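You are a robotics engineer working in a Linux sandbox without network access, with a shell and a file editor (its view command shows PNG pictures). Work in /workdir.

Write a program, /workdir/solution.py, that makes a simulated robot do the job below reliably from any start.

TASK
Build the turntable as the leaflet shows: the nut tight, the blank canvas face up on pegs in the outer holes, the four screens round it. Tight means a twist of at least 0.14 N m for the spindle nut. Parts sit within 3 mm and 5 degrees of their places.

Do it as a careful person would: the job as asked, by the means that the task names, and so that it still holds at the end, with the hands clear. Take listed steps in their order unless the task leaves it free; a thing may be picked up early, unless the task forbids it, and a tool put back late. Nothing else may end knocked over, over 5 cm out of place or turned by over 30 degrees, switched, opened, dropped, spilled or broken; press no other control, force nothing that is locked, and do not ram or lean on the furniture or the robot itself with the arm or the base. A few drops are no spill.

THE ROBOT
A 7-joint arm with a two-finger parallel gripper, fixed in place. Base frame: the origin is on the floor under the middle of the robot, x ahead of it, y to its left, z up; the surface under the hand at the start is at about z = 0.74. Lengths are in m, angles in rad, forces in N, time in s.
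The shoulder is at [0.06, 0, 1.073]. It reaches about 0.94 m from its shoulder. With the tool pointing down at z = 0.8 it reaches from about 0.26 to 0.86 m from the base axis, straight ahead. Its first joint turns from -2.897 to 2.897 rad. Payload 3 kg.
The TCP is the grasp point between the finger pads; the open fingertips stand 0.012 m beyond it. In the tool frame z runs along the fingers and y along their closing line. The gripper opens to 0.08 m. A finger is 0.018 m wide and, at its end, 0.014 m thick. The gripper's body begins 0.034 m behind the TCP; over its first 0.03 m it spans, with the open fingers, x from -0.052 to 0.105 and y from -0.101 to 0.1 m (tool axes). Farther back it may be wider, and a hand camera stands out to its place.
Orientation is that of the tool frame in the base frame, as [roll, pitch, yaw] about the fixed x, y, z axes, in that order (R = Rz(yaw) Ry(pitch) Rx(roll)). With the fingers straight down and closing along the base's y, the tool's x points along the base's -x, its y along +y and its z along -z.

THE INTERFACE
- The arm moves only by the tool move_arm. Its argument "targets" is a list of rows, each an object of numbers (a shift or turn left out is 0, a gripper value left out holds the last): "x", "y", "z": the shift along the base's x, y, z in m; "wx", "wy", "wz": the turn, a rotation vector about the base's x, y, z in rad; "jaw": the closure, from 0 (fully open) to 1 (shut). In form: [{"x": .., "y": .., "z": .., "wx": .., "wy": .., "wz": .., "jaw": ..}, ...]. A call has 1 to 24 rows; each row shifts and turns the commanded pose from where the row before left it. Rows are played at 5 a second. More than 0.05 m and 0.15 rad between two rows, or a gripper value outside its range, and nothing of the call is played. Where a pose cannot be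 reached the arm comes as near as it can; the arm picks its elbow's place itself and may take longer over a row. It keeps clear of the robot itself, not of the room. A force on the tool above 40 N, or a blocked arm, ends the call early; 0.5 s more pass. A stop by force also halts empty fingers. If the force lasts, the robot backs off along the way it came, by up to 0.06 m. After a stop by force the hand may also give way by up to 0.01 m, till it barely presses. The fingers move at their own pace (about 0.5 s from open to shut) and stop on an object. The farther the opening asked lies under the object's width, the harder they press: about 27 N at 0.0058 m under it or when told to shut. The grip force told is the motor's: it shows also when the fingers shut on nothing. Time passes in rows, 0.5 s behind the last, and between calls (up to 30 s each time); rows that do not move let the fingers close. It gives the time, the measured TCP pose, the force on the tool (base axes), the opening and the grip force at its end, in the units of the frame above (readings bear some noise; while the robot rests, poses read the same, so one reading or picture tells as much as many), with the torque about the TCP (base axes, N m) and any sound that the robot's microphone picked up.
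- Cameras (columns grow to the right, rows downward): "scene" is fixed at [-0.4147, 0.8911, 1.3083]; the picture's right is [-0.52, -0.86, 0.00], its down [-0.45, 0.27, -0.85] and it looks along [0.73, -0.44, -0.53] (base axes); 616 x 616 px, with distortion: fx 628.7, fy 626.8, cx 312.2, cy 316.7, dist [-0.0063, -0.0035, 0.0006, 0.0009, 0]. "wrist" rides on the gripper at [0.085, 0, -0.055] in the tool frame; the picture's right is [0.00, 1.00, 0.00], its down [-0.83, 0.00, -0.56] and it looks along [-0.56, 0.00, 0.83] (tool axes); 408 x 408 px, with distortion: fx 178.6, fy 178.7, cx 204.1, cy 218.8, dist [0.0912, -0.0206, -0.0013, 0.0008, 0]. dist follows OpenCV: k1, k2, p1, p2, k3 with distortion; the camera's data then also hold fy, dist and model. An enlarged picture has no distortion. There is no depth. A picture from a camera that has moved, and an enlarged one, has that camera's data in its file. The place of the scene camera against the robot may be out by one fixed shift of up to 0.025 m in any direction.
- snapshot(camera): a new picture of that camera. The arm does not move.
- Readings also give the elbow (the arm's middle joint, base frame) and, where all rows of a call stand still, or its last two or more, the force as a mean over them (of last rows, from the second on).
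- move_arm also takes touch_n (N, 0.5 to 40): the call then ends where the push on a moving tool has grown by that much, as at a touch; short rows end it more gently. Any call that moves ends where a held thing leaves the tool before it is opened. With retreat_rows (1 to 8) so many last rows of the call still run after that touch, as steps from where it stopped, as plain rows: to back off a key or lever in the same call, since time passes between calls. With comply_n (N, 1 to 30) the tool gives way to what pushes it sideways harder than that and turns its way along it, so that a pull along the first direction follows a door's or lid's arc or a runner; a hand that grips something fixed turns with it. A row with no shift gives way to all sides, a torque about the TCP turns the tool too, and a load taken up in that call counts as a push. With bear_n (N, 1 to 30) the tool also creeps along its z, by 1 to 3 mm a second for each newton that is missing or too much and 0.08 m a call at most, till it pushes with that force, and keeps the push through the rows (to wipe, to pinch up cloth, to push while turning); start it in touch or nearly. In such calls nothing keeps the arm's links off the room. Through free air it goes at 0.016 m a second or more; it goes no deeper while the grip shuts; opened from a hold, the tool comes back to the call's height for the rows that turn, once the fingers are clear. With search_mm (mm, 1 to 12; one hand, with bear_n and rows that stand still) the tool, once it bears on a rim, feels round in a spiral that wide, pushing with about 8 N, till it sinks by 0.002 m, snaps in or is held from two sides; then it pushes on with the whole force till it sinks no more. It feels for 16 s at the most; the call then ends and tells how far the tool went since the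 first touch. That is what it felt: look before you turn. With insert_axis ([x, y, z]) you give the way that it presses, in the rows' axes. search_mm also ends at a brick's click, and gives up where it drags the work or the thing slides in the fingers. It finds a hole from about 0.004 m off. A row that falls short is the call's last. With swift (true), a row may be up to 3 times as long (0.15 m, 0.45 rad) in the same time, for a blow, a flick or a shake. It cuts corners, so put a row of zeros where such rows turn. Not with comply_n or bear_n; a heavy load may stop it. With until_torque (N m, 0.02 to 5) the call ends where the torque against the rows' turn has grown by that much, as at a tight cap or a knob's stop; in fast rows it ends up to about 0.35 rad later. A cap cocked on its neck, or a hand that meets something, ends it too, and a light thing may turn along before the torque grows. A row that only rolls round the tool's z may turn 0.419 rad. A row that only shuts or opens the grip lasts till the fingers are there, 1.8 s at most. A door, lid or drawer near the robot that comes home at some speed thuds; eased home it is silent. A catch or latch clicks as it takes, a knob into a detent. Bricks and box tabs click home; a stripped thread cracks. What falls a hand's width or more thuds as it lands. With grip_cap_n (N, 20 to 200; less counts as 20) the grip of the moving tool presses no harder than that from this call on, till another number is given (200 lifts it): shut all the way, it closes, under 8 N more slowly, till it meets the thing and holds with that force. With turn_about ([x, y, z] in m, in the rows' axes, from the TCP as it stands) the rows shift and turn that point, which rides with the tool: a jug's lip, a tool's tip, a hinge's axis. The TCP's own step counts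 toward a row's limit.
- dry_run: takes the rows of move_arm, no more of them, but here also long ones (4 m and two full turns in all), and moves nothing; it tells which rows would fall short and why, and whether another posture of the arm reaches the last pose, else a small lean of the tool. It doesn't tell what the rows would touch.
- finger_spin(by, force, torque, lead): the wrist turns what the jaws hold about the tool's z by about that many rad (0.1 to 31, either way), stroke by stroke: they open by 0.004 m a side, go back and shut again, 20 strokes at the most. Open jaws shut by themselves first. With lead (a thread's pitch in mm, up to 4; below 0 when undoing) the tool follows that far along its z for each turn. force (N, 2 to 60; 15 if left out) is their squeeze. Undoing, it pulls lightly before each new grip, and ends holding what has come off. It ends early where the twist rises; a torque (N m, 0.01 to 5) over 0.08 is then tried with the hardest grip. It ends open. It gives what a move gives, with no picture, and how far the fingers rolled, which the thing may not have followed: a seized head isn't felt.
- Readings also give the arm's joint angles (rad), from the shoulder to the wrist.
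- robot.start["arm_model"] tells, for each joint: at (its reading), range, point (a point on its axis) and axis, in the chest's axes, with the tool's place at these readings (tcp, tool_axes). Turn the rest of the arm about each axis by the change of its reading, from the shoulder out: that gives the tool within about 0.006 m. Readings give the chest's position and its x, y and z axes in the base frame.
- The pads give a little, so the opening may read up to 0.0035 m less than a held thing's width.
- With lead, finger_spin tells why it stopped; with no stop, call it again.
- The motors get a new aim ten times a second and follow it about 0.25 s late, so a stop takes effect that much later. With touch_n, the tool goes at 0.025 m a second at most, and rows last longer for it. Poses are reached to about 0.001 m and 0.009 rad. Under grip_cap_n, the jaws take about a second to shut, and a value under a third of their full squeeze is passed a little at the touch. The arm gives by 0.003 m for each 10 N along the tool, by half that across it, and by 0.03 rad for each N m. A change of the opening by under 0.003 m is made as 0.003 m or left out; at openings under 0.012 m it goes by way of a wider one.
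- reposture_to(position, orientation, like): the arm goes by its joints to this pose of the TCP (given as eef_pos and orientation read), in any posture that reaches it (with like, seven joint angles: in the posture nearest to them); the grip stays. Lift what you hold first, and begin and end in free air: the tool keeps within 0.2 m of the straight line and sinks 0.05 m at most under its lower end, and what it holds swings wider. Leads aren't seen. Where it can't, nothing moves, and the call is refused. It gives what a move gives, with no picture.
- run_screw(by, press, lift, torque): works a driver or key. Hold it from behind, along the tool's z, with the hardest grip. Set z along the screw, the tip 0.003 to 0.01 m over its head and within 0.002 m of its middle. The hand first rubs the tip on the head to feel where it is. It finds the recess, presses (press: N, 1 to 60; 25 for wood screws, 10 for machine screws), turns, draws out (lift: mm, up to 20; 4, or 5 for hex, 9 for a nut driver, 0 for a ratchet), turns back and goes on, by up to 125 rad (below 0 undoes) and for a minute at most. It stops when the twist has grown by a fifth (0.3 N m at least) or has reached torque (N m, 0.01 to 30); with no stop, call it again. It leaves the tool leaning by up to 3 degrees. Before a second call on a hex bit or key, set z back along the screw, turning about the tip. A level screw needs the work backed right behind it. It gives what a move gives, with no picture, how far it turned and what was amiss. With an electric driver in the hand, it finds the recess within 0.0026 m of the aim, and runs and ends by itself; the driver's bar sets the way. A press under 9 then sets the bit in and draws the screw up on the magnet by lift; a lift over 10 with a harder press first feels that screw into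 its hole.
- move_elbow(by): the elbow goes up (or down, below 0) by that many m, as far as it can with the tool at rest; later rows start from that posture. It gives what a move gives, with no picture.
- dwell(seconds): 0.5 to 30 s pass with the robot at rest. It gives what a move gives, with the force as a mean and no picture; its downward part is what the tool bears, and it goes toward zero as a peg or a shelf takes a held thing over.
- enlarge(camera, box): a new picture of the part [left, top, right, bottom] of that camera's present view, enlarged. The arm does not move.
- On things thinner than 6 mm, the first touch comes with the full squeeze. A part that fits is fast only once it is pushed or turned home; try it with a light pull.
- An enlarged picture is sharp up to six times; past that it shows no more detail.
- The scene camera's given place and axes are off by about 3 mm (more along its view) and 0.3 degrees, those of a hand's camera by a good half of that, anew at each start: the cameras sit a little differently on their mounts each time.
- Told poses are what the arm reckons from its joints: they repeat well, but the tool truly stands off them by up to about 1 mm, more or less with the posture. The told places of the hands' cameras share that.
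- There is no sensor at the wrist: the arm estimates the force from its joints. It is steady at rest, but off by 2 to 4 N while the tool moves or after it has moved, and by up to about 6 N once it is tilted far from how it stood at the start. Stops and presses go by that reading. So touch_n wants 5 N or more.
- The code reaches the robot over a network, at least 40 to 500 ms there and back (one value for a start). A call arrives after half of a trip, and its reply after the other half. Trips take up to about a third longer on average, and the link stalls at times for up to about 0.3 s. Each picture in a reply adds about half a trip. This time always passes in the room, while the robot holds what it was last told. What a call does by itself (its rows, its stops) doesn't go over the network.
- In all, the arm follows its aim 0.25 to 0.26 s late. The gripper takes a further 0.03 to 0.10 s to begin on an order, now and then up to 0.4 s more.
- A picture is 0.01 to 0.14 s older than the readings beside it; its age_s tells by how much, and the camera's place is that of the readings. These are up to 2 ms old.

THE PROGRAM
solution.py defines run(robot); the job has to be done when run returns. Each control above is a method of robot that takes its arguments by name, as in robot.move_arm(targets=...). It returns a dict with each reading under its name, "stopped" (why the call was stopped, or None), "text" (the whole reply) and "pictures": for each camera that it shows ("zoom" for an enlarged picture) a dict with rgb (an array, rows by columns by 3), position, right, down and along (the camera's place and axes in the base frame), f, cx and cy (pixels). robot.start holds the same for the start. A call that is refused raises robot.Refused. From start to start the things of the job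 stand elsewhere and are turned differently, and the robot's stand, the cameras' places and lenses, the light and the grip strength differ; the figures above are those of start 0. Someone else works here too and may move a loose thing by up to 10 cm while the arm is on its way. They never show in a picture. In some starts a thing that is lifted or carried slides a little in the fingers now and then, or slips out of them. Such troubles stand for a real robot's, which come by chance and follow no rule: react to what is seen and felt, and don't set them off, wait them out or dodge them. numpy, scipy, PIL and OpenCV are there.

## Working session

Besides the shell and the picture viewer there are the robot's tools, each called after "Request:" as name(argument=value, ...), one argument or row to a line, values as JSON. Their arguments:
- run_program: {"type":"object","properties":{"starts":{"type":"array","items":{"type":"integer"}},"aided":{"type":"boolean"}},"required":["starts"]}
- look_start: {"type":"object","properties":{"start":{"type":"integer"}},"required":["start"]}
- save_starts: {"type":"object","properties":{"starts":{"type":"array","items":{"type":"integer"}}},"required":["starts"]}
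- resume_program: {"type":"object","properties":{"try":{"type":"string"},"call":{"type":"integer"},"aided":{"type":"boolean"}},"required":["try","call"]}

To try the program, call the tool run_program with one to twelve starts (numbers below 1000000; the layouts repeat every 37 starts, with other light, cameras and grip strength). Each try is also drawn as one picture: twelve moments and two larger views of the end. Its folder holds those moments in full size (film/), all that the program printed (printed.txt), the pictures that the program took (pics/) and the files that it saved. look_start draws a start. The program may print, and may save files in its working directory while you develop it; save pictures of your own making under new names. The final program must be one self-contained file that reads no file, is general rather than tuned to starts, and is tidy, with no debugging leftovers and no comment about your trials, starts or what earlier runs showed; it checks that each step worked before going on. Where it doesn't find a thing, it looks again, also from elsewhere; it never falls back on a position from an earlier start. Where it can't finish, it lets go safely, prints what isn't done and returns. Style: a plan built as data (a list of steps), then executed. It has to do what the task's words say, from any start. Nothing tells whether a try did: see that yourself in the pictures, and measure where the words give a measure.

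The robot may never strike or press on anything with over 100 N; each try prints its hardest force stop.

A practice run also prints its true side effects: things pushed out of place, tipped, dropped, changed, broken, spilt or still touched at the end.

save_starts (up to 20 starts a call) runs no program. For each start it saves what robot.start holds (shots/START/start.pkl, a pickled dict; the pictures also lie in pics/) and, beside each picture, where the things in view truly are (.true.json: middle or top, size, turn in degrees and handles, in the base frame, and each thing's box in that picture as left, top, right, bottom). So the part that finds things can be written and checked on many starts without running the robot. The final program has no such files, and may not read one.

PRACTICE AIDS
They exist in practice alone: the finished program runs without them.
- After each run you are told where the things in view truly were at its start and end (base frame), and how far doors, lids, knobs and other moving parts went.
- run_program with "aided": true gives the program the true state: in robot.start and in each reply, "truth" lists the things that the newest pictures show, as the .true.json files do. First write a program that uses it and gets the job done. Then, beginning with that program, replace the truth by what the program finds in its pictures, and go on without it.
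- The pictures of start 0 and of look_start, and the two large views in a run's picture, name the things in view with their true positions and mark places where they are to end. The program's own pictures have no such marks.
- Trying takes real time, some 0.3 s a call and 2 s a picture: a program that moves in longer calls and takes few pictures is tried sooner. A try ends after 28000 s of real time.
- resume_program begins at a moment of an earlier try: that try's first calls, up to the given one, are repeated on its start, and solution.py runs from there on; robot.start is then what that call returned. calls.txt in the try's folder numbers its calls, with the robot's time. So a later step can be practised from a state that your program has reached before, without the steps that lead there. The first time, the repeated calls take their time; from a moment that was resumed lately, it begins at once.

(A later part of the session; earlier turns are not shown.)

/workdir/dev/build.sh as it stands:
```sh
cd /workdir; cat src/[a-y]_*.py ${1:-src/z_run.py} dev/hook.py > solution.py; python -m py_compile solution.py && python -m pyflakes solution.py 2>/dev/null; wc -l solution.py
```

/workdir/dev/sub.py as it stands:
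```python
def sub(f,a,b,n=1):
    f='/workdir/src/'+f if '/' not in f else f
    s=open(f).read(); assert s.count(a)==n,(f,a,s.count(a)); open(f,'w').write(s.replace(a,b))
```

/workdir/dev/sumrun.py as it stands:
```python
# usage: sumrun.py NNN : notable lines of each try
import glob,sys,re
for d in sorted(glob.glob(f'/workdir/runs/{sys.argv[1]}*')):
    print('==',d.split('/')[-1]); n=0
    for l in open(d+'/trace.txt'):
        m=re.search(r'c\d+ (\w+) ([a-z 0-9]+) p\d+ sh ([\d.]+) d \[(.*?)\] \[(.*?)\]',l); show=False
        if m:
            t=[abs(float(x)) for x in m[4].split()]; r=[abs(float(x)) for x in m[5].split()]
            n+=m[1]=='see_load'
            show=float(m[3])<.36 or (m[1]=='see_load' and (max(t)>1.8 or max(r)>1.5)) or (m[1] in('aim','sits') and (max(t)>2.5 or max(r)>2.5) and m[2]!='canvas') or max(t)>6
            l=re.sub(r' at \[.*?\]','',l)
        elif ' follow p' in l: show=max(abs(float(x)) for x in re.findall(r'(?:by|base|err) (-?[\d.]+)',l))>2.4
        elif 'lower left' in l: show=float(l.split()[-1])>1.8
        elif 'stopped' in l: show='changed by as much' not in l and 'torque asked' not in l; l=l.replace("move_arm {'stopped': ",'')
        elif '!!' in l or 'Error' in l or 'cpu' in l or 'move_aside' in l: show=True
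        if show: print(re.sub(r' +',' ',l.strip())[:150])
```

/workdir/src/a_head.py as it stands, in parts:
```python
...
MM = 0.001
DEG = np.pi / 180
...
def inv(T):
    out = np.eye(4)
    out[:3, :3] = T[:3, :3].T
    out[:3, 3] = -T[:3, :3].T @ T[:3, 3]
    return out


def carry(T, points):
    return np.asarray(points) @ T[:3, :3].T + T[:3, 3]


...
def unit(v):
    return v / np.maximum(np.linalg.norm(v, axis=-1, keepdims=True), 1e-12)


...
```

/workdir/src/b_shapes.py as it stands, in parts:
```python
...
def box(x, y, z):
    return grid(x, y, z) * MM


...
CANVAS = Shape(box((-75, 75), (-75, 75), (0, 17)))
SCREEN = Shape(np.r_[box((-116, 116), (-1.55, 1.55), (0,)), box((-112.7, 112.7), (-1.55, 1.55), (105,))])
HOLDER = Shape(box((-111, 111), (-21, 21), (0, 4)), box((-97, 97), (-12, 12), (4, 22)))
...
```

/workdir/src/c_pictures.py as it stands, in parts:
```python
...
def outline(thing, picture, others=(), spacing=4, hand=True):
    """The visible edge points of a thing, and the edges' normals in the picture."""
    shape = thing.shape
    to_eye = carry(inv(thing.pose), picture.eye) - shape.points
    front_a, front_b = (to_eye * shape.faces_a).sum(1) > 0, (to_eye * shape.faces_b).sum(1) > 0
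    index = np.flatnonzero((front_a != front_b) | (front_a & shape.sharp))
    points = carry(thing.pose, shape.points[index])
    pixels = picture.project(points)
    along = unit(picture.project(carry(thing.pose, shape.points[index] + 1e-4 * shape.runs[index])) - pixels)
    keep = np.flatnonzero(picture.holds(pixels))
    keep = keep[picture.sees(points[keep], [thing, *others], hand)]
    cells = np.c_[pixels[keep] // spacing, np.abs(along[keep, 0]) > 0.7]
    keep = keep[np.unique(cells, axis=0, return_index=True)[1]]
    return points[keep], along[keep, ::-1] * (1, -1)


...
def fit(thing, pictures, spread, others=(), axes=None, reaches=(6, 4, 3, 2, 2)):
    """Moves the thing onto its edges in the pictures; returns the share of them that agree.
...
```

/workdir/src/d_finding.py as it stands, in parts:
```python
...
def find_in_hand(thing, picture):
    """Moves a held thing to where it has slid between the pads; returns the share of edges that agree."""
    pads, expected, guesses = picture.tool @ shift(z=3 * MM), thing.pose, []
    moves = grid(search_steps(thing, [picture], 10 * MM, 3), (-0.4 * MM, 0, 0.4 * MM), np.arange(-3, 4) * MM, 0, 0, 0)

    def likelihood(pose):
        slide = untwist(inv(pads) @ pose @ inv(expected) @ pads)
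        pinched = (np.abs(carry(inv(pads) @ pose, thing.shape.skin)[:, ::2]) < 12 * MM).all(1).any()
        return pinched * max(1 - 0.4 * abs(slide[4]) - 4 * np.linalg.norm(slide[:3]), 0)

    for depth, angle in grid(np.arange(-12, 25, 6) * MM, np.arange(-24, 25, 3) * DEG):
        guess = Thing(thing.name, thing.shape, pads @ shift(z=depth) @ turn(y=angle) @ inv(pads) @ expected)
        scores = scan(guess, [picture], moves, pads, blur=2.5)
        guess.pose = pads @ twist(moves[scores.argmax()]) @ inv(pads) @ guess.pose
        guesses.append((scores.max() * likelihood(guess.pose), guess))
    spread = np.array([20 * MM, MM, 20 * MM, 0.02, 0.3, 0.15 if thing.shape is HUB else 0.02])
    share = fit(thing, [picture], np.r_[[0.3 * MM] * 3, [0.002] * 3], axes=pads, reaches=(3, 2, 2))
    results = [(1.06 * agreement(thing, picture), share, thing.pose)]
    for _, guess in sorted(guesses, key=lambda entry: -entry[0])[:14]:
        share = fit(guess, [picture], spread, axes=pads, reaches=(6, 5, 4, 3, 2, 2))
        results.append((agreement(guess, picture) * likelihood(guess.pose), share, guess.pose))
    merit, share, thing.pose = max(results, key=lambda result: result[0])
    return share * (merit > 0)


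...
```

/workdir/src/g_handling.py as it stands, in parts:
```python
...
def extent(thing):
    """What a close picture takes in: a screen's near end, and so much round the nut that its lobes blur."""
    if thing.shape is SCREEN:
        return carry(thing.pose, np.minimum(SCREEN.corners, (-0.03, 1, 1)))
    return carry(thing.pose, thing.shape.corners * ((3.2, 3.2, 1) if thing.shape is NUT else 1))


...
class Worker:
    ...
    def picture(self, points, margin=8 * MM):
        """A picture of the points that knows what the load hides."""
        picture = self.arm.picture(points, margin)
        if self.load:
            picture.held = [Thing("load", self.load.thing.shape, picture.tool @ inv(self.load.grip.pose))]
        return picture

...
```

```bash
cd /workdir && PYTHONPATH=dev python - <<'E'
from sub import sub
sub('c_pictures.py','''    to_eye = carry(inv(thing.pose), picture.eye) - shape.points
    front_a, front_b = (to_eye * shape.faces_a).sum(1) > 0, (to_eye * shape.faces_b).sum(1) > 0
''','''    to_eye = unit(carry(inv(thing.pose), picture.eye) - shape.points)
    front_a, front_b = ((to_eye * faces).sum(1) > np.sin(DEG) for faces in (shape.faces_a, shape.faces_b))
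''')
sub('d_finding.py','''    share = fit(thing, [picture], np.r_[[0.3 * MM] * 3, [0.002] * 3], axes=pads, reaches=(3, 2, 2))
''','''    share = fit(thing, [picture], (0.3 * MM, MM, 0.3 * MM, 0.02, 0.002, 0.02), axes=pads, reaches=(3, 2, 2))
''')
sub('b_shapes.py','(-1.55, 1.55)','(-1.575, 1.575)',2)
sub('g_handling.py','''np.minimum(SCREEN.corners, (-0.03, 1, 1)))''','''np.r_[box((-135, -30), (0,), (0,)), box((-115, -30), (0,), (105,))])''')
E
sh dev/build.sh && python -c "import solution"
```

```text
2026 solution.py
```

Request:
run_program(
  starts=[76,77,78,79,80,81,82,83,84,85,86,87],
  aided=true,
)

```text
start 76: the program ran to its end; ended at 1081 s after 699 calls; force stops 0; side effects: none; picture: runs/033_start76/film.png
truly, at the start (base frame, m): turntable base middle [0.458, 0.461, 0.776], turned -46.0 degrees; slide ring middle [0.516, 0.245, 0.746], turned 52.0 degrees; hub middle [0.887, 0.174, 0.756], turned 130.0 degrees; yellow arm middle [0.655, 0.222, 0.747], turned 37.0 degrees; orange arm middle [0.677, 0.161, 0.747], turned 45.0 degrees; brass collar middle [0.704, 0.069, 0.744], turned 163.0 degrees; canvas peg middle [0.595, 0.257, 0.763], turned -134.0 degrees; canvas peg middle [0.736, 0.336, 0.772], turned -45.0 degrees; canvas peg middle [0.774, 0.298, 0.772], turned -45.0 degrees; canvas peg middle [0.734, 0.134, 0.763], turned 70.0 degrees; blank canvas middle [0.285, 0.631, 0.798], turned -45.0 degrees; splash screen middle [0.134, 0.783, 0.799], turned 45.0 degrees; splash screen middle [0.156, 0.76, 0.799], turned 45.0 degrees; splash screen middle [0.18, 0.736, 0.799], turned 45.0 degrees; splash screen middle [0.202, 0.715, 0.799], turned 45.0 degrees; spindle nut middle [0.75, 0.041, 0.748], turned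 29.0 degrees
truly, at the end (base frame, m): turntable base middle [0.457, 0.461, 0.776], turned -46.0 degrees; hub middle [0.458, 0.461, 0.782], turned -138.0 degrees; yellow arm middle [0.457, 0.461, 0.787], turned 42.0 degrees; orange arm middle [0.457, 0.461, 0.787], turned 132.0 degrees; canvas peg middle [0.511, 0.402, 0.804], turned -46.0 degrees; canvas peg middle [0.516, 0.515, 0.804], turned -1.0 degrees; canvas peg middle [0.398, 0.407, 0.804], turned -2.0 degrees; canvas peg middle [0.403, 0.52, 0.804], turned -124.0 degrees; blank canvas middle [0.458, 0.461, 0.822], turned -137.0 degrees; splash screen middle [0.547, 0.547, 0.807], turned 134.0 degrees; splash screen middle [0.368, 0.376, 0.807], turned 134.0 degrees; splash screen middle [0.543, 0.371, 0.807], turned 44.0 degrees; splash screen middle [0.373, 0.552, 0.807], turned 44.0 degrees; leaflet middle [0.67, 0.714, 0.873], turned -37.0 degrees
peg 2 in an outer hole: the peg 2 is not where it was

start 77: the program ran to its end; ended at 946 s after 644 calls; force stops 0; side effects: none; picture: runs/033_start77/film.png
truly, at the start (base frame, m): turntable base middle [0.343, 0.47, 0.776], turned -42.0 degrees; slide ring middle [0.467, 0.301, 0.746], turned -106.0 degrees; hub middle [0.543, 0.163, 0.756], turned 49.0 degrees; yellow arm middle [0.622, 0.143, 0.747], turned 42.0 degrees; orange arm middle [0.426, 0.136, 0.747], turned 132.0 degrees; brass collar middle [0.641, 0.039, 0.744], turned -16.0 degrees; canvas peg middle [0.469, 0.276, 0.763], turned 29.0 degrees; canvas peg middle [0.595, 0.336, 0.772], turned -45.0 degrees; canvas peg middle [0.689, 0.345, 0.752], turned -43.0 degrees; canvas peg middle [0.694, 0.371, 0.763], turned -76.0 degrees; blank canvas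 middle [0.144, 0.631, 0.798], turned -45.0 degrees; splash screen middle [-0.008, 0.783, 0.799], turned 45.0 degrees; splash screen middle [0.015, 0.76, 0.799], turned 45.0 degrees; splash screen middle [0.039, 0.736, 0.799], turned 45.0 degrees; splash screen middle [0.06, 0.715, 0.799], turned 45.0 degrees; spindle nut middle [0.805, 0.265, 0.748], turned -147.0 degrees
truly, at the end (base frame, m): turntable base middle [0.343, 0.469, 0.776], turned -42.0 degrees; yellow arm middle [0.343, 0.47, 0.787], turned 48.0 degrees; orange arm middle [0.343, 0.47, 0.787], turned 138.0 degrees; canvas peg middle [0.396, 0.529, 0.804], turned 31.0 degrees; canvas peg middle [0.288, 0.411, 0.804], turned 1.0 degrees; canvas peg middle [0.284, 0.524, 0.804], turned 149.0 degrees; canvas peg middle [0.402, 0.415, 0.804], turned -28.0 degrees; blank canvas middle [0.343, 0.469, 0.822], turned -132.0 degrees; splash screen middle [0.26, 0.377, 0.807], turned 138.0 degrees; splash screen middle [0.435, 0.386, 0.807], turned 48.0 degrees; splash screen middle [0.251, 0.553, 0.807], turned 48.0 degrees; splash screen middle [0.426, 0.561, 0.807], turned -42.0 degrees; leaflet middle [0.579, 0.675, 0.873], turned -53.0 degrees

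start 78: the program ran to its end; ended at 910 s after 626 calls; force stops 0; side effects: none; picture: runs/033_start78/film.png
truly, at the start (base frame, m): turntable base middle [0.632, 0.078, 0.776], turned -178.0 degrees; slide ring middle [0.488, -0.119, 0.746], turned 9.0 degrees; hub middle [0.563, -0.12, 0.756], turned -101.0 degrees; yellow arm middle [0.516, -0.191, 0.747], turned 4.0 degrees; orange arm middle [0.515, -0.342, 0.747], turned -100.0 degrees; brass collar middle [0.794, -0.357, 0.744], turned -172.0 degrees; canvas peg middle [0.777, -0.17, 0.763], turned 166.0 degrees; canvas peg middle [0.641, -0.124, 0.763], turned 125.0 degrees; canvas peg middle [0.708, -0.237, 0.772], turned -90.0 degrees; canvas peg middle [0.587, -0.308, 0.763], turned 106.0 degrees; blank canvas middle [0.598, 0.345, 0.798], turned -90.0 degrees; splash screen middle [0.598, 0.559, 0.799], turned 0.0 degrees; splash screen middle [0.598, 0.527, 0.799], turned 0.0 degrees; splash screen middle [0.598, 0.493, 0.799], turned 0.0 degrees; splash screen middle [0.598, 0.463, 0.799], turned 0.0 degrees; spindle nut middle [0.596, -0.39, 0.748], turned 152.0 degrees
truly, at the end (base frame, m): turntable base middle [0.631, 0.078, 0.776], turned -178.0 degrees; yellow arm middle [0.632, 0.078, 0.787], turned 3.0 degrees; orange arm middle [0.632, 0.078, 0.787], turned -87.0 degrees; canvas peg middle [0.635, -0.002, 0.804], turned -101.0 degrees; canvas peg middle [0.628, 0.158, 0.804], turned 113.0 degrees; canvas peg middle [0.712, 0.082, 0.804], turned -88.0 degrees; canvas peg middle [0.552, 0.075, 0.804], turned 138.0 degrees; blank canvas middle [0.632, 0.077, 0.822], turned -176.0 degrees; splash screen middle [0.507, 0.073, 0.807], turned 92.0 degrees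; splash screen middle [0.627, 0.202, 0.807], turned 2.0 degrees; splash screen middle [0.637, -0.046, 0.807], turned 2.0 degrees; splash screen middle [0.755, 0.083, 0.807], turned -88.0 degrees; leaflet middle [0.932, 0.19, 0.873], turned -98.0 degrees

start 79: the program ran to its end; ended at 930 s after 616 calls; force stops 0; side effects: none; picture: runs/033_start79/film.png
truly, at the start (base frame, m): turntable base middle [0.356, 0.426, 0.776], turned -45.0 degrees; slide ring middle [0.565, 0.195, 0.746], turned -70.0 degrees; hub middle [0.482, 0.254, 0.756], turned 135.0 degrees; yellow arm middle [0.797, 0.236, 0.747], turned 105.0 degrees; orange arm middle [0.596, 0.137, 0.747], turned 47.0 degrees; brass collar middle [0.524, 0.137, 0.744], turned 149.0 degrees; canvas peg middle [0.451, 0.589, 0.763], turned -69.0 degrees; canvas peg middle [0.669, 0.366, 0.752], turned -51.0 degrees; canvas peg middle [0.386, 0.17, 0.763], turned -59.0 degrees; canvas peg middle [0.654, -0.003, 0.763], turned 3.0 degrees; blank canvas middle [0.179, 0.596, 0.798], turned -45.0 degrees; splash screen middle [0.028, 0.747, 0.799], turned 45.0 degrees; splash screen middle [0.05, 0.725, 0.799], turned 45.0 degrees; splash screen middle [0.074, 0.701, 0.799], turned 45.0 degrees; splash screen middle [0.095, 0.68, 0.799], turned 45.0 degrees; spindle nut middle [0.65, 0.095, 0.748], turned 74.0 degrees
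truly, at the end (base frame, m): turntable base middle [0.356, 0.426, 0.776], turned -45.0 degrees; yellow arm middle [0.356, 0.426, 0.787], turned 47.0 degrees; orange arm middle [0.356, 0.427, 0.787], turned 137.0 degrees; canvas peg middle [0.297, 0.481, 0.804], turned 38.0 degrees; canvas peg middle [0.414, 0.372, 0.804], turned 119.0 degrees; canvas peg middle [0.41, 0.485, 0.804], turned -147.0 degrees; canvas peg middle [0.301, 0.368, 0.804], turned 35.0 degrees; blank canvas middle [0.356, 0.427, 0.822], turned -132.0 degrees; splash screen middle [0.268, 0.339, 0.807], turned 135.0 degrees; splash screen middle [0.269, 0.514, 0.807], turned 45.0 degrees; splash screen middle [0.444, 0.34, 0.807], turned 45.0 degrees; splash screen middle [0.442, 0.515, 0.807], turned -45.0 degrees; leaflet middle [0.616, 0.638, 0.873], turned -43.0 degrees

start 80: the program ran to its end; ended at 867 s after 626 calls; force stops 0; side effects: none; picture: runs/033_start80/film.png
truly, at the start (base frame, m): turntable base middle [0.384, 0.401, 0.776], turned -45.0 degrees; slide ring middle [0.596, 0.456, 0.746], turned 56.0 degrees; hub middle [0.717, 0.016, 0.756], turned -9.0 degrees; yellow arm middle [0.754, 0.405, 0.747], turned 108.0 degrees; orange arm middle [0.655, 0.151, 0.747], turned -129.0 degrees; brass collar middle [0.52, 0.147, 0.744], turned -78.0 degrees; canvas peg middle [0.583, 0.26, 0.763], turned -99.0 degrees; canvas peg middle [0.612, 0.316, 0.763], turned 23.0 degrees; canvas peg middle [0.739, 0.262, 0.772], turned -45.0 degrees; canvas peg middle [0.713, 0.131, 0.763], turned 112.0 degrees; blank canvas middle [0.25, 0.596, 0.798], turned -45.0 degrees; splash screen middle [0.098, 0.747, 0.799], turned 45.0 degrees; splash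 screen middle [0.121, 0.725, 0.799], turned 45.0 degrees; splash screen middle [0.145, 0.701, 0.799], turned 45.0 degrees; splash screen middle [0.166, 0.68, 0.799], turned 45.0 degrees; spindle nut middle [0.804, 0.071, 0.748], turned 142.0 degrees
truly, at the end (base frame, m): turntable base middle [0.384, 0.401, 0.776], turned -45.0 degrees; yellow arm middle [0.384, 0.401, 0.787], turned 46.0 degrees; orange arm middle [0.384, 0.401, 0.787], turned -45.0 degrees; canvas peg middle [0.328, 0.344, 0.804], turned -67.0 degrees; canvas peg middle [0.441, 0.345, 0.804], turned -5.0 degrees; canvas peg middle [0.44, 0.459, 0.804], turned 4.0 degrees; canvas peg middle [0.328, 0.458, 0.804], turned 173.0 degrees; blank canvas middle [0.383, 0.401, 0.822], turned -134.0 degrees; splash screen middle [0.297, 0.313, 0.807], turned 135.0 degrees; splash screen middle [0.471, 0.489, 0.807], turned 135.0 degrees; splash screen middle [0.296, 0.488, 0.807], turned 45.0 degrees; splash screen middle [0.472, 0.314, 0.807], turned 45.0 degrees; leaflet middle [0.596, 0.718, 0.873], turned -35.0 degrees

start 81: the program ran to its end; ended at 914 s after 624 calls; force stops 0; side effects: none; picture: runs/033_start81/film.png
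truly, at the start (base frame, m): turntable base middle [0.361, 0.401, 0.776], turned -44.0 degrees; slide ring middle [0.513, 0.26, 0.746], turned -145.0 degrees; hub middle [0.811, 0.342, 0.756], turned -107.0 degrees; yellow arm middle [0.543, 0.174, 0.747], turned 42.0 degrees; orange arm middle [0.571, 0.126, 0.747], turned 45.0 degrees; brass collar middle [0.737, 0.154, 0.744], turned 122.0 degrees; canvas peg middle [0.622, 0.417, 0.763], turned 10.0 degrees; canvas peg middle [0.728, 0.444, 0.763], turned 28.0 degrees; canvas peg middle [0.561, 0.048, 0.763], turned 26.0 degrees; canvas peg middle [0.612, 0.079, 0.763], turned -95.0 degrees; blank canvas middle [0.179, 0.596, 0.798], turned -45.0 degrees; splash screen middle [0.028, 0.747, 0.799], turned 45.0 degrees; splash screen middle [0.05, 0.725, 0.799], turned 45.0 degrees; splash screen middle [0.074, 0.701, 0.799], turned 45.0 degrees; splash screen middle [0.095, 0.68, 0.799], turned 45.0 degrees; spindle nut middle [0.646, 0.113, 0.748], turned -131.0 degrees
truly, at the end (base frame, m): turntable base middle [0.362, 0.401, 0.776], turned -44.0 degrees; yellow arm middle [0.362, 0.401, 0.787], turned 134.0 degrees; orange arm middle [0.362, 0.401, 0.787], turned -136.0 degrees; canvas peg middle [0.417, 0.343, 0.804], turned 85.0 degrees; canvas peg middle [0.419, 0.457, 0.804], turned -3.0 degrees; canvas peg middle [0.304, 0.345, 0.804], turned -3.0 degrees; canvas peg middle [0.305, 0.458, 0.804], turned -6.0 degrees; blank canvas middle [0.362, 0.4, 0.822], turned -135.0 degrees; splash screen middle [0.275, 0.312, 0.807], turned 136.0 degrees; splash screen middle [0.448, 0.49, 0.807], turned 136.0 degrees; splash screen middle [0.273, 0.487, 0.807], turned 46.0 degrees; splash screen middle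 [0.451, 0.315, 0.807], turned 46.0 degrees; leaflet middle [0.538, 0.7, 0.873], turned -53.0 degrees

start 82: the program ran to its end; ended at 989 s after 572 calls; force stops 0; side effects: none; picture: runs/033_start82/film.png
truly, at the start (base frame, m): turntable base middle [0.336, 0.42, 0.776], turned -43.0 degrees; slide ring middle [0.458, 0.266, 0.746], turned 23.0 degrees; hub middle [0.408, 0.18, 0.756], turned -17.0 degrees; yellow arm middle [0.598, 0.153, 0.747], turned 57.0 degrees; orange arm middle [0.811, 0.243, 0.747], turned 75.0 degrees; brass collar middle [0.533, 0.362, 0.744], turned 66.0 degrees; canvas peg middle [0.626, 0.394, 0.763], turned 62.0 degrees; canvas peg middle [0.711, 0.377, 0.763], turned 113.0 degrees; canvas peg middle [0.697, 0.285, 0.763], turned 36.0 degrees; canvas peg middle [0.572, 0.001, 0.763], turned -149.0 degrees; blank canvas middle [0.179, 0.596, 0.798], turned -45.0 degrees; splash screen middle [0.028, 0.747, 0.799], turned 45.0 degrees; splash screen middle [0.05, 0.725, 0.799], turned 45.0 degrees; splash screen middle [0.074, 0.701, 0.799], turned 45.0 degrees; splash screen middle [0.095, 0.68, 0.799], turned 45.0 degrees; spindle nut middle [0.659, 0.06, 0.748], turned -160.0 degrees
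truly, at the end (base frame, m): turntable base middle [0.336, 0.42, 0.776], turned -43.0 degrees; yellow arm middle [0.336, 0.42, 0.787], turned 46.0 degrees; orange arm middle [0.336, 0.42, 0.787], turned 137.0 degrees; canvas peg middle [0.278, 0.475, 0.804], turned 93.0 degrees; canvas peg middle [0.28, 0.362, 0.804], turned 144.0 degrees; canvas peg middle [0.392, 0.479, 0.804], turned 37.0 degrees; canvas peg middle [0.395, 0.365, 0.804], turned -27.0 degrees; blank canvas middle [0.338, 0.42, 0.822], turned -134.0 degrees; splash screen middle [0.251, 0.33, 0.807], turned 137.0 degrees; splash screen middle [0.422, 0.511, 0.807], turned 137.0 degrees; splash screen middle [0.427, 0.335, 0.807], turned 47.0 degrees; splash screen middle [0.246, 0.505, 0.807], turned 47.0 degrees; leaflet middle [0.589, 0.693, 0.873], turned -38.0 degrees

start 83: the program ran to its end; ended at 1248 s after 719 calls; force stops 1, the hardest at 40 N; side effects: none; picture: runs/033_start83/film.png
truly, at the start (base frame, m): turntable base middle [0.538, 0.147, 0.776], turned 88.0 degrees; slide ring middle [0.342, -0.089, 0.746], turned -84.0 degrees; hub middle [0.467, -0.089, 0.756], turned -20.0 degrees; yellow arm middle [0.783, -0.288, 0.747], turned 157.0 degrees; orange arm middle [0.437, -0.2, 0.747], turned -5.0 degrees; brass collar middle [0.341, 0.0, 0.744], turned -174.0 degrees; canvas peg middle [0.347, 0.113, 0.763], turned 13.0 degrees; canvas peg middle [0.717, -0.166, 0.763], turned -111.0 degrees; canvas peg middle [0.608, -0.187, 0.772], turned -90.0 degrees; canvas peg middle [0.449, -0.27, 0.763], turned 154.0 degrees; blank canvas middle [0.498, 0.395, 0.798], turned -90.0 degrees; splash screen middle [0.498, 0.609, 0.799], turned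 0.0 degrees; splash screen middle [0.498, 0.577, 0.799], turned 0.0 degrees; splash screen middle [0.498, 0.543, 0.799], turned 0.0 degrees; splash screen middle [0.498, 0.513, 0.799], turned 0.0 degrees; spindle nut middle [0.38, -0.331, 0.748], turned 1.0 degrees
truly, at the end (base frame, m): turntable base middle [0.538, 0.147, 0.776], turned 88.0 degrees; yellow arm middle [0.538, 0.146, 0.787], turned 179.0 degrees; orange arm middle [0.538, 0.146, 0.787], turned 88.0 degrees; canvas peg middle [0.536, 0.066, 0.804], turned -4.0 degrees; canvas peg middle [0.618, 0.146, 0.804], turned -112.0 degrees; canvas peg middle [0.54, 0.226, 0.804], turned -2.0 degrees; canvas peg middle [0.458, 0.148, 0.804], turned -161.0 degrees; blank canvas middle [0.538, 0.147, 0.822], turned 179.0 degrees; splash screen middle [0.543, 0.271, 0.807], turned -2.0 degrees; splash screen middle [0.534, 0.023, 0.807], turned -2.0 degrees; splash screen middle [0.662, 0.141, 0.807], turned -92.0 degrees; splash screen middle [0.414, 0.151, 0.807], turned -92.0 degrees; leaflet middle [0.858, 0.134, 0.873], turned -84.0 degrees
slide ring on the spindle: the slide ring is not where it was
find the screens: the rack is not where it was

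start 84: the program ran to its end; ended at 1025 s after 613 calls; force stops 0; side effects: none; picture: runs/033_start84/film.png
truly, at the start (base frame, m): turntable base middle [0.351, 0.509, 0.776], turned -46.0 degrees; slide ring middle [0.324, 0.249, 0.746], turned 34.0 degrees; hub middle [0.49, 0.321, 0.756], turned 161.0 degrees; yellow arm middle [0.503, 0.216, 0.747], turned 41.0 degrees; orange arm middle [0.699, 0.115, 0.747], turned 23.0 degrees; brass collar middle [0.526, 0.034, 0.744], turned -67.0 degrees; canvas peg middle [0.216, 0.355, 0.763], turned 62.0 degrees; canvas peg middle [0.638, 0.417, 0.763], turned -20.0 degrees; canvas peg middle [0.727, 0.444, 0.763], turned -134.0 degrees; canvas peg middle [0.72, 0.306, 0.763], turned 19.0 degrees; blank canvas middle [0.144, 0.631, 0.798], turned -45.0 degrees; splash screen middle [-0.008, 0.783, 0.799], turned 45.0 degrees; splash screen middle [0.015, 0.76, 0.799], turned 45.0 degrees; splash screen middle [0.039, 0.736, 0.799], turned 45.0 degrees; splash screen middle [0.06, 0.715, 0.799], turned 45.0 degrees; spindle nut middle [0.75, 0.354, 0.748], turned 146.0 degrees
truly, at the end (base frame, m): turntable base middle [0.351, 0.509, 0.776], turned -46.0 degrees; slide ring middle [0.35, 0.509, 0.76], turned 30.0 degrees; hub middle [0.351, 0.509, 0.782], turned -136.0 degrees; yellow arm middle [0.351, 0.509, 0.787], turned 44.0 degrees; orange arm middle [0.351, 0.509, 0.787], turned 134.0 degrees; canvas peg middle [0.406, 0.451, 0.804], turned -15.0 degrees; canvas peg middle [0.408, 0.565, 0.804], turned -67.0 degrees; canvas peg middle [0.296, 0.567, 0.804], turned -75.0 degrees; canvas peg middle [0.293, 0.454, 0.804], turned 33.0 degrees; blank canvas middle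 [0.351, 0.508, 0.822], turned -136.0 degrees; splash screen middle [0.436, 0.42, 0.807], turned 44.0 degrees; splash screen middle [0.261, 0.423, 0.807], turned 134.0 degrees; splash screen middle [0.265, 0.599, 0.807], turned 44.0 degrees; splash screen middle [0.441, 0.595, 0.807], turned -46.0 degrees; leaflet middle [0.602, 0.67, 0.873], turned -49.0 degrees

start 85: the program ran to its end; ended at 953 s after 612 calls; force stops 0; side effects: none; picture: runs/033_start85/film.png
truly, at the start (base frame, m): turntable base middle [0.274, 0.495, 0.776], turned -42.0 degrees; slide ring middle [0.367, 0.21, 0.746], turned 57.0 degrees; hub middle [0.439, 0.278, 0.756], turned 134.0 degrees; yellow arm middle [0.744, 0.391, 0.747], turned 143.0 degrees; orange arm middle [0.531, 0.105, 0.747], turned -44.0 degrees; brass collar middle [0.39, 0.348, 0.744], turned -92.0 degrees; canvas peg middle [0.32, 0.26, 0.763], turned -83.0 degrees; canvas peg middle [0.559, 0.371, 0.772], turned -45.0 degrees; canvas peg middle [0.574, 0.257, 0.763], turned 180.0 degrees; canvas peg middle [0.707, 0.337, 0.763], turned -27.0 degrees; blank canvas middle [0.108, 0.667, 0.798], turned -45.0 degrees; splash screen middle [-0.043, 0.818, 0.799], turned 45.0 degrees; splash screen middle [-0.02, 0.795, 0.799], turned 45.0 degrees; splash screen middle [0.004, 0.771, 0.799], turned 45.0 degrees; splash screen middle [0.025, 0.75, 0.799], turned 45.0 degrees; spindle nut middle [0.588, 0.126, 0.748], turned -22.0 degrees
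truly, at the end (base frame, m): turntable base middle [0.274, 0.495, 0.776], turned -42.0 degrees; slide ring middle [0.274, 0.495, 0.76], turned -58.0 degrees; hub middle [0.274, 0.495, 0.782], turned -134.0 degrees; yellow arm middle [0.274, 0.496, 0.787], turned -134.0 degrees; orange arm middle [0.274, 0.495, 0.787], turned 136.0 degrees; brass collar middle [0.274, 0.495, 0.798], turned 152.0 degrees; canvas peg middle [0.32, 0.26, 0.763], turned -83.0 degrees; canvas peg middle [0.218, 0.438, 0.804], turned -2.0 degrees; canvas peg middle [0.331, 0.44, 0.804], turned -15.0 degrees; canvas peg middle [0.33, 0.553, 0.804], turned 34.0 degrees; blank canvas middle [0.108, 0.667, 0.798], turned -45.0 degrees; splash screen middle [-0.043, 0.818, 0.799], turned 45.0 degrees; splash screen middle [-0.02, 0.795, 0.799], turned 45.0 degrees; splash screen middle [0.004, 0.771, 0.799], turned 45.0 degrees; splash screen middle [0.025, 0.75, 0.799], turned 45.0 degrees; spindle nut middle [0.274, 0.495, 0.812], turned 93.0 degrees
hub on the ring: the hub has left the fingers
peg 4 in an outer hole: the peg 4 is not where it was
peg 4 in an outer hole: the peg 4 is not where it was
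peg 4 in an outer hole: the peg 4 is not where it was
peg 4 in an outer hole: there is no way to take the peg 4
peg 4 in an outer hole: the peg 4 is not where it was
Not done: peg 4 in an outer hole; cross square to the base; canvas on the pegs; canvas between the cones; cross still square; find the screens; screen 1 in its slots; screen 2 in its slots; screen 3 in its slots; screen 4 in its slots; last look

start 86: the program ran to its end; ended at 1058 s after 640 calls; force stops 0; side effects: none; picture: runs/033_start86/film.png
truly, at the start (base frame, m): turntable base middle [0.285, 0.497, 0.776], turned -45.0 degrees; slide ring middle [0.415, 0.358, 0.746], turned 98.0 degrees; hub middle [0.602, 0.475, 0.756], turned 121.0 degrees; yellow arm middle [0.448, 0.253, 0.747], turned 55.0 degrees; orange arm middle [0.511, 0.197, 0.747], turned 43.0 degrees; brass collar middle [0.52, 0.08, 0.744], turned -22.0 degrees; canvas peg middle [0.526, 0.501, 0.763], turned 134.0 degrees; canvas peg middle [0.559, 0.371, 0.772], turned -45.0 degrees; canvas peg middle [0.715, 0.447, 0.763], turned -65.0 degrees; canvas peg middle [0.566, 0.12, 0.763], turned 163.0 degrees; blank canvas middle [0.108, 0.667, 0.798], turned -45.0 degrees; splash screen middle [-0.043, 0.818, 0.799], turned 45.0 degrees; splash screen middle [-0.02, 0.795, 0.799], turned 45.0 degrees; splash screen middle [0.004, 0.771, 0.799], turned 45.0 degrees; splash screen middle [0.025, 0.75, 0.799], turned 45.0 degrees; spindle nut middle [0.665, 0.143, 0.748], turned -73.0 degrees
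truly, at the end (base frame, m): turntable base middle [0.285, 0.497, 0.776], turned -45.0 degrees; yellow arm middle [0.285, 0.498, 0.787], turned 46.0 degrees; orange arm middle [0.285, 0.498, 0.787], turned 135.0 degrees; canvas peg middle [0.342, 0.441, 0.804], turned -138.0 degrees; canvas peg middle [0.34, 0.555, 0.804], turned -1.0 degrees; canvas peg middle [0.229, 0.554, 0.804], turned -65.0 degrees; canvas peg middle [0.229, 0.441, 0.804], turned -135.0 degrees; blank canvas middle [0.285, 0.498, 0.822], turned -135.0 degrees; splash screen middle [0.197, 0.41, 0.807], turned 135.0 degrees; splash screen middle [0.197, 0.585, 0.807], turned 45.0 degrees; splash screen middle [0.373, 0.41, 0.807], turned 45.0 degrees; splash screen middle [0.372, 0.585, 0.807], turned 135.0 degrees; leaflet middle [0.352, 0.782, 0.873], turned -47.0 degrees

start 87: the program ran to its end; ended at 942 s after 682 calls; force stops 0; side effects: none; picture: runs/033_start87/film.png
truly, at the start (base frame, m): turntable base middle [0.292, 0.367, 0.776], turned -50.0 degrees; slide ring middle [0.475, 0.254, 0.746], turned -32.0 degrees; hub middle [0.725, 0.127, 0.756], turned -36.0 degrees; yellow arm middle [0.502, 0.129, 0.747], turned 38.0 degrees; orange arm middle [0.536, 0.091, 0.747], turned 45.0 degrees; brass collar middle [0.635, -0.024, 0.744], turned -34.0 degrees; canvas peg middle [0.623, 0.427, 0.763], turned 6.0 degrees; canvas peg middle [0.463, 0.171, 0.763], turned 29.0 degrees; canvas peg middle [0.633, 0.227, 0.772], turned -45.0 degrees; canvas peg middle [0.562, -0.066, 0.763], turned 71.0 degrees; blank canvas middle [0.144, 0.561, 0.798], turned -45.0 degrees; splash screen middle [-0.008, 0.712, 0.799], turned 45.0 degrees; splash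 screen middle [0.015, 0.689, 0.799], turned 45.0 degrees; splash screen middle [0.039, 0.665, 0.799], turned 45.0 degrees; splash screen middle [0.06, 0.644, 0.799], turned 45.0 degrees; spindle nut middle [0.635, 0.057, 0.748], turned 88.0 degrees
truly, at the end (base frame, m): turntable base middle [0.292, 0.367, 0.776], turned -50.0 degrees; yellow arm middle [0.293, 0.367, 0.787], turned 130.0 degrees; orange arm middle [0.292, 0.367, 0.787], turned 41.0 degrees; canvas peg middle [0.231, 0.315, 0.804], turned -28.0 degrees; canvas peg middle [0.241, 0.428, 0.804], turned 70.0 degrees; canvas peg middle [0.345, 0.305, 0.804], turned 86.0 degrees; canvas peg middle [0.353, 0.42, 0.804], turned 125.0 degrees; blank canvas middle [0.293, 0.367, 0.822], turned -140.0 degrees; splash screen middle [0.197, 0.287, 0.807], turned -50.0 degrees; splash screen middle [0.372, 0.272, 0.807], turned 40.0 degrees; splash screen middle [0.214, 0.463, 0.807], turned 40.0 degrees; splash screen middle [0.387, 0.447, 0.807], turned 130.0 degrees; leaflet middle [0.407, 0.669, 0.873], turned -51.0 degrees
hub on the ring: the hub is not where it was
```

```bash
cd /workdir && python dev/sumrun.py 033 | cut -c1-150 | grep -v -E "follow p|see_load canvas|cpu" | head -90; grep look_over runs/033_start85/trace.txt | cut -c1-420
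```

```text
== 033_start76
177.3 c147 lower left 23.2
181.3 c148 'stopped in row 3: it sank and bears again, or is held from t', 'the tool went since the first touch': [-0.0006, -0.0007, -0.0256]} tcp [0.
223.0 c181 lower left 13.7
226.5 c182 'stopped in row 3: it sank and bears again, or is held from t', 'the tool went since the first touch': [-0.0001, -0.0002, -0.0073]} tcp [0.
535.3 c293 sight peg 2 p100 sh 0.05 d [0. 0.5 0. ] [-0. 0. 0.] | true-est [ 52.3 48.9 -11.6] tilt 90
535.3 c293 sight peg 2 p100 sh 0.05 d [ 0.1 0.5 -0. ] [-0. -0. 0.] | true-est [ 52.3 48.9 -11.6] tilt 90
535.3 c293 !! take the peg 2 is not where it was
1078.8 c696 sits screen 1 p222 sh 0.77 d [ 3.3 -1.4 0.7] [-1. -1.4 -0.3] | true-est [-0. 0.9 -0.2] tilt 0
== 033_start77
190.2 c175 lower left 7.2
== 033_start78
64.4 c68 see_load slide ring p36 sh 0.73 d [0.3 0. 3.4] [-0.2 0.4 -0.3] | true-est [ 0.6 0.5 -0.3] tilt 0
156.5 c145 lower left 23.2
159.8 c146 'stopped in row 3: it sank and bears again, or is held from t', 'the tool went since the first touch': [-0.0004, -0.0003, -0.0231]} tcp [0.
197.8 c178 lower left 13.3
201.1 c179 'stopped in row 3: it sank and bears again, or is held from t', 'the tool went since the first touch': [0.0007, 0.0005, -0.0131]} tcp [0.63
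214.9 c189 sight collar p69 sh 0.20 d [-1.5 -0.5 -0. ] [0. 0. 0.] | true-est [-1.3 1.1 -0.5] tilt 0
479.2 c279 see_load peg 1 p94 sh 0.59 d [-0. -0. 3.3] [-0.2 0.1 -0. ] | true-est [-0.1 0. -0.3] tilt 0
743.6 c481 sight rack p146 sh 0.33 d [0.2 1. 0.8] [-0. -0. -0.1] | true-est [-1.4 14.9 40.2] tilt 1
== 033_start79
50.6 c59 see_load slide ring p35 sh 0.75 d [ 2.1 0.1 -0.1] [0.4 0.3 0.2] | true-est [ 0.1 -0.6 -0.1] tilt 0
928.7 c615 sits screen 3 p186 sh 0.84 d [ 2.6 -2.3 0.3] [-1.3 -0.7 0.3] | true-est [0.2 0.2 0.2] tilt 1
== 033_start80
48.9 c61 see_load slide ring p35 sh 0.76 d [-1.9 0. -0.1] [ 0. 0.7 -0.1] | true-est [-0.2 -0.2 0.1] tilt 0
187.7 c181 lower left 7.2
191.5 c182 'stopped in row 3: it sank and bears again, or is held from t', 'the tool went since the first touch': [0.0006, -0.0005, -0.0071]} tcp [0.4
== 033_start81
137.5 c133 see_load yellow arm p54 sh 0.67 d [-0.4 0.1 0.6] [-0.1 3.7 0.1] | true-est [-0.2 0.6 -0. ] tilt 4
148.9 c143 lower left 2.5
161.8 c144 'stopped in row 3: it sank and bears again, or is held from t', 'the tool went since the first touch': [-0.001, -0.0006, -0.0008]} tcp [0.3
196.2 c172 see_load orange arm p63 sh 0.61 d [ 0.5 -0.1 0.5] [-0.1 4.4 0. ] | true-est [ 0.8 -0.1 -0.1] tilt 4
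203.5 c178 lower left 6.9
227.0 c185 sits orange arm p67 sh 0.67 d [ 1.4 -0.5 0.7] [ 0.2 0.2 -2.7] | true-est [ 0.7 0. -0.7] tilt 0
235.1 c188 check_neighbours nut p68 sh 0.34 d [-0.3 1. 0. ] [ 0. -0. -0.] | true-est [ 0.4 -0.3 0.9] tilt 0
235.1 c188 check_neighbours nut p68 sh 0.34 d [-0.3 1. 0. ] [ 0. -0. -0.] | true-est [ 0.4 -0.3 0.9] tilt 0
252.5 c204 see_load collar p72 sh 0.70 d [-0. 0. 2.2] [ 0.3 0.1 -0. ] | true-est [ 0. 0.4 -0. ] tilt 0
287.9 c237 lower left 1.9
745.7 c470 sight rack p145 sh 0.32 d [0.2 0.7 0.5] [ 0. -0. 0.1] | true-est [-10. 10.7 40.5] tilt 1
== 033_start82
232.5 c172 lower left 5.9
235.1 c173 'stopped in row 3: it sank and bears again, or is held from t', 'the tool went since the first touch': [0.0005, 0.0006, -0.0052]} tcp [0.36
== 033_start83
67.7 c53 sight slide ring p34 sh 0.06 d [ 0.1 -0.2 0.1] [-0. 0. 0.] | true-est [ 49. -42.1 -0.1] tilt 0
67.7 c53 sight slide ring p34 sh 0.07 d [-1.4 -1. 0. ] [-0. -0. 0.] | true-est [ 50.6 -41.7 -0. ] tilt 0
67.7 c53 !! take the slide ring is not where it was
312.9 c216 lower left 6.9
315.5 c217 'stopped in row 3: it sank and bears again, or is held from t', 'the tool went since the first touch': [0.0004, -0.0003, -0.0063]} tcp [0.5
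857.6 c450 'stopped in row 1: the force on the tool passed its limit at '} tcp [0.4434 0.3461 0.8411] F [-3.8, 1.3, -3.8] w 0.0122
972.0 c523 find_screens rack p176 sh 0.23 d [-3.2 0.1 -0. ] [-0. -0. 0.1] | true-est [-27. -3.1 0.5] tilt 1
1244.8 c715 sits screen 1 p248 sh 0.69 d [-0.6 -2.8 0.4] [-1.5 0.4 0.1] | true-est [-0.4 2.2 0.2] tilt 0
== 033_start84
232.6 c176 lower left 7.2
237.2 c177 'stopped in row 3: it sank and bears again, or is held from t', 'the tool went since the first touch': [-0.0013, -0.0004, -0.0069]} tcp [0.
== 033_start85
127.1 c104 'stopped in row 5: the held thing left the tool; the commande'} tcp [0.4391 0.2781 0.7885] F [1.9, -0.2, -0.7] w 0.015
127.1 c104 !! take the hub has left the fingers
257.5 c203 lower left 23.3
261.1 c204 'stopped in row 3: it sank and bears again, or is held from t', 'the tool went since the first touch': [-0.0004, -0.0006, -0.0231]} tcp [0.
387.6 c298 see_load nut p112 sh 0.57 d [-0.9 -0.1 4.2] [-0.1 -0.8 0. ] | true-est [ 0.3 -1. -0.1] tilt 1
730.8 c420 sight peg 4 p147 sh 0.16 d [0.1 0.3 0. ] [ 0. -0. 2.5] | true-est [-228.1 -14.4 52. ] tilt 0
730.8 c420 sight peg 4 p147 sh 0.19 d [-6.4 0.3 0. ] [0. 0. 2.5] | true-est [-223.8 -19.3 52. ] tilt 0
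730.8 c420 !! take the peg 4 is not where it was
730.8 c420 !! move_aside the peg 4 is not where it was
788.7 c469 sight peg 4 p177 sh 0.15 d [ 0.2 -0.1 0.2] [ 0. -0. -0.] | true-est [-234.8 -52.7 40.2] tilt 0
788.7 c469 sight peg 4 p177 sh 0.20 d [ 2.2 -7.5 0. ] [-0. -0. 0.] | true-est [-240.2 -58.2 40.4] tilt 0
788.7 c469 !! take the peg 4 is not where it was
844.8 c518 sight peg 4 p207 sh 0.20 d [-0.4 0. -0. ] [-0. 0. 0.] | true-est [-282.1 -28.2 40.4] tilt 0
844.8 c518 sight peg 4 p207 sh 0.25 d [ 1. 6. -0.1] [ 0. -0. 0.] | true-est [-276.1 -29.6 40.5] tilt 0
844.8 c518 !! take the peg 4 is not where it was
949.1 c610 sight peg 4 p266 sh 0.18 d [-0.2 0.2 0. ] [-0. -0. 0.] | true-est [-280.9 -29.5 40.4] tilt 0
949.1 c610 sight peg 4 p266 sh 0.24 d [-0.1 5. 0. ] [-0. -0. 0.] | true-est [-276.1 -29.5 40.4] tilt 0
949.1 c610 !! take the peg 4 is not where it was
== 033_start86
327.4 c247 aim spindle p82 sh 0.35 d [ 0.3 -0. 0. ] [-0. 0. 0.]
== 033_start87
84.0 c91 sight hub p43 sh 0.05 d [ 0.1 0. -0. ] [ 0. 0. -0.9] | true-est [77.7 52. 0. ] tilt 0
84.0 c91 sight hub p43 sh 0.05 d [ 2.3 0.2 -0. ] [ 0. -0. -3.3] | true-est [76.5 50.2 0. ] tilt 0
84.0 c91 !! take the hub is not where it was
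772.5 c528 sight rack p175 sh 0.35 d [ 0. -0.1 2.7] [0. 0. 0.] | true-est [-10.5 10.1 38.3] tilt 1
  28.2 c41 look_over_table canvas[0.109 0.668] leaflet[0.393 0.766] holder[0.579 0.351] rack[-0.009  0.786] yellow arm[0.744 0.391] orange arm[0.531 0.105] hub[0.439 0.278] slide ring[0.367 0.21 ] nut[0.587 0.126] collar[0.391 0.349] peg 1[0.559 0.371] peg 2[0.574 0.257] peg 3[0.707 0.337] peg 4(L)[0.572 0.566] stand[0.109 0.668]
 152.6 c138 look_over_table leaflet[0.393 0.766] holder[0.579 0.351] rack[-0.009  0.786] stand[0.109 0.668] canvas[0.109 0.668] yellow arm[0.744 0.391] orange arm[0.531 0.105] nut[0.587 0.126] collar[0.39  0.349] peg 1[0.559 0.371] peg 2[0.707 0.337] peg 3[0.575 0.257] peg 4(L)[0.558 0.567] hub[0.439 0.278]
 758.3 c455 look_over_table leaflet[0.393 0.766] holder[0.579 0.351] rack[-0.009  0.786] stand[0.109 0.668] canvas[0.109 0.668] peg 4[0.565 0.606]
 815.1 c504 look_over_table leaflet[0.393 0.766] holder[0.579 0.351] rack[-0.009  0.786] stand[0.109 0.668] canvas[0.109 0.668] peg 4[0.612 0.582]
 875.0 c553 look_over_table leaflet[0.393 0.766] holder[0.579 0.351] rack[-0.009  0.786] stand[0.109 0.668] canvas[0.109 0.668] peg 4[0.639 0.669]
 921.4 c597 look_over_table leaflet[0.393 0.766] holder[0.579 0.351] rack[-0.009  0.786] stand[0.109 0.668] canvas[0.109 0.668] peg 4[0.611 0.583]
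```

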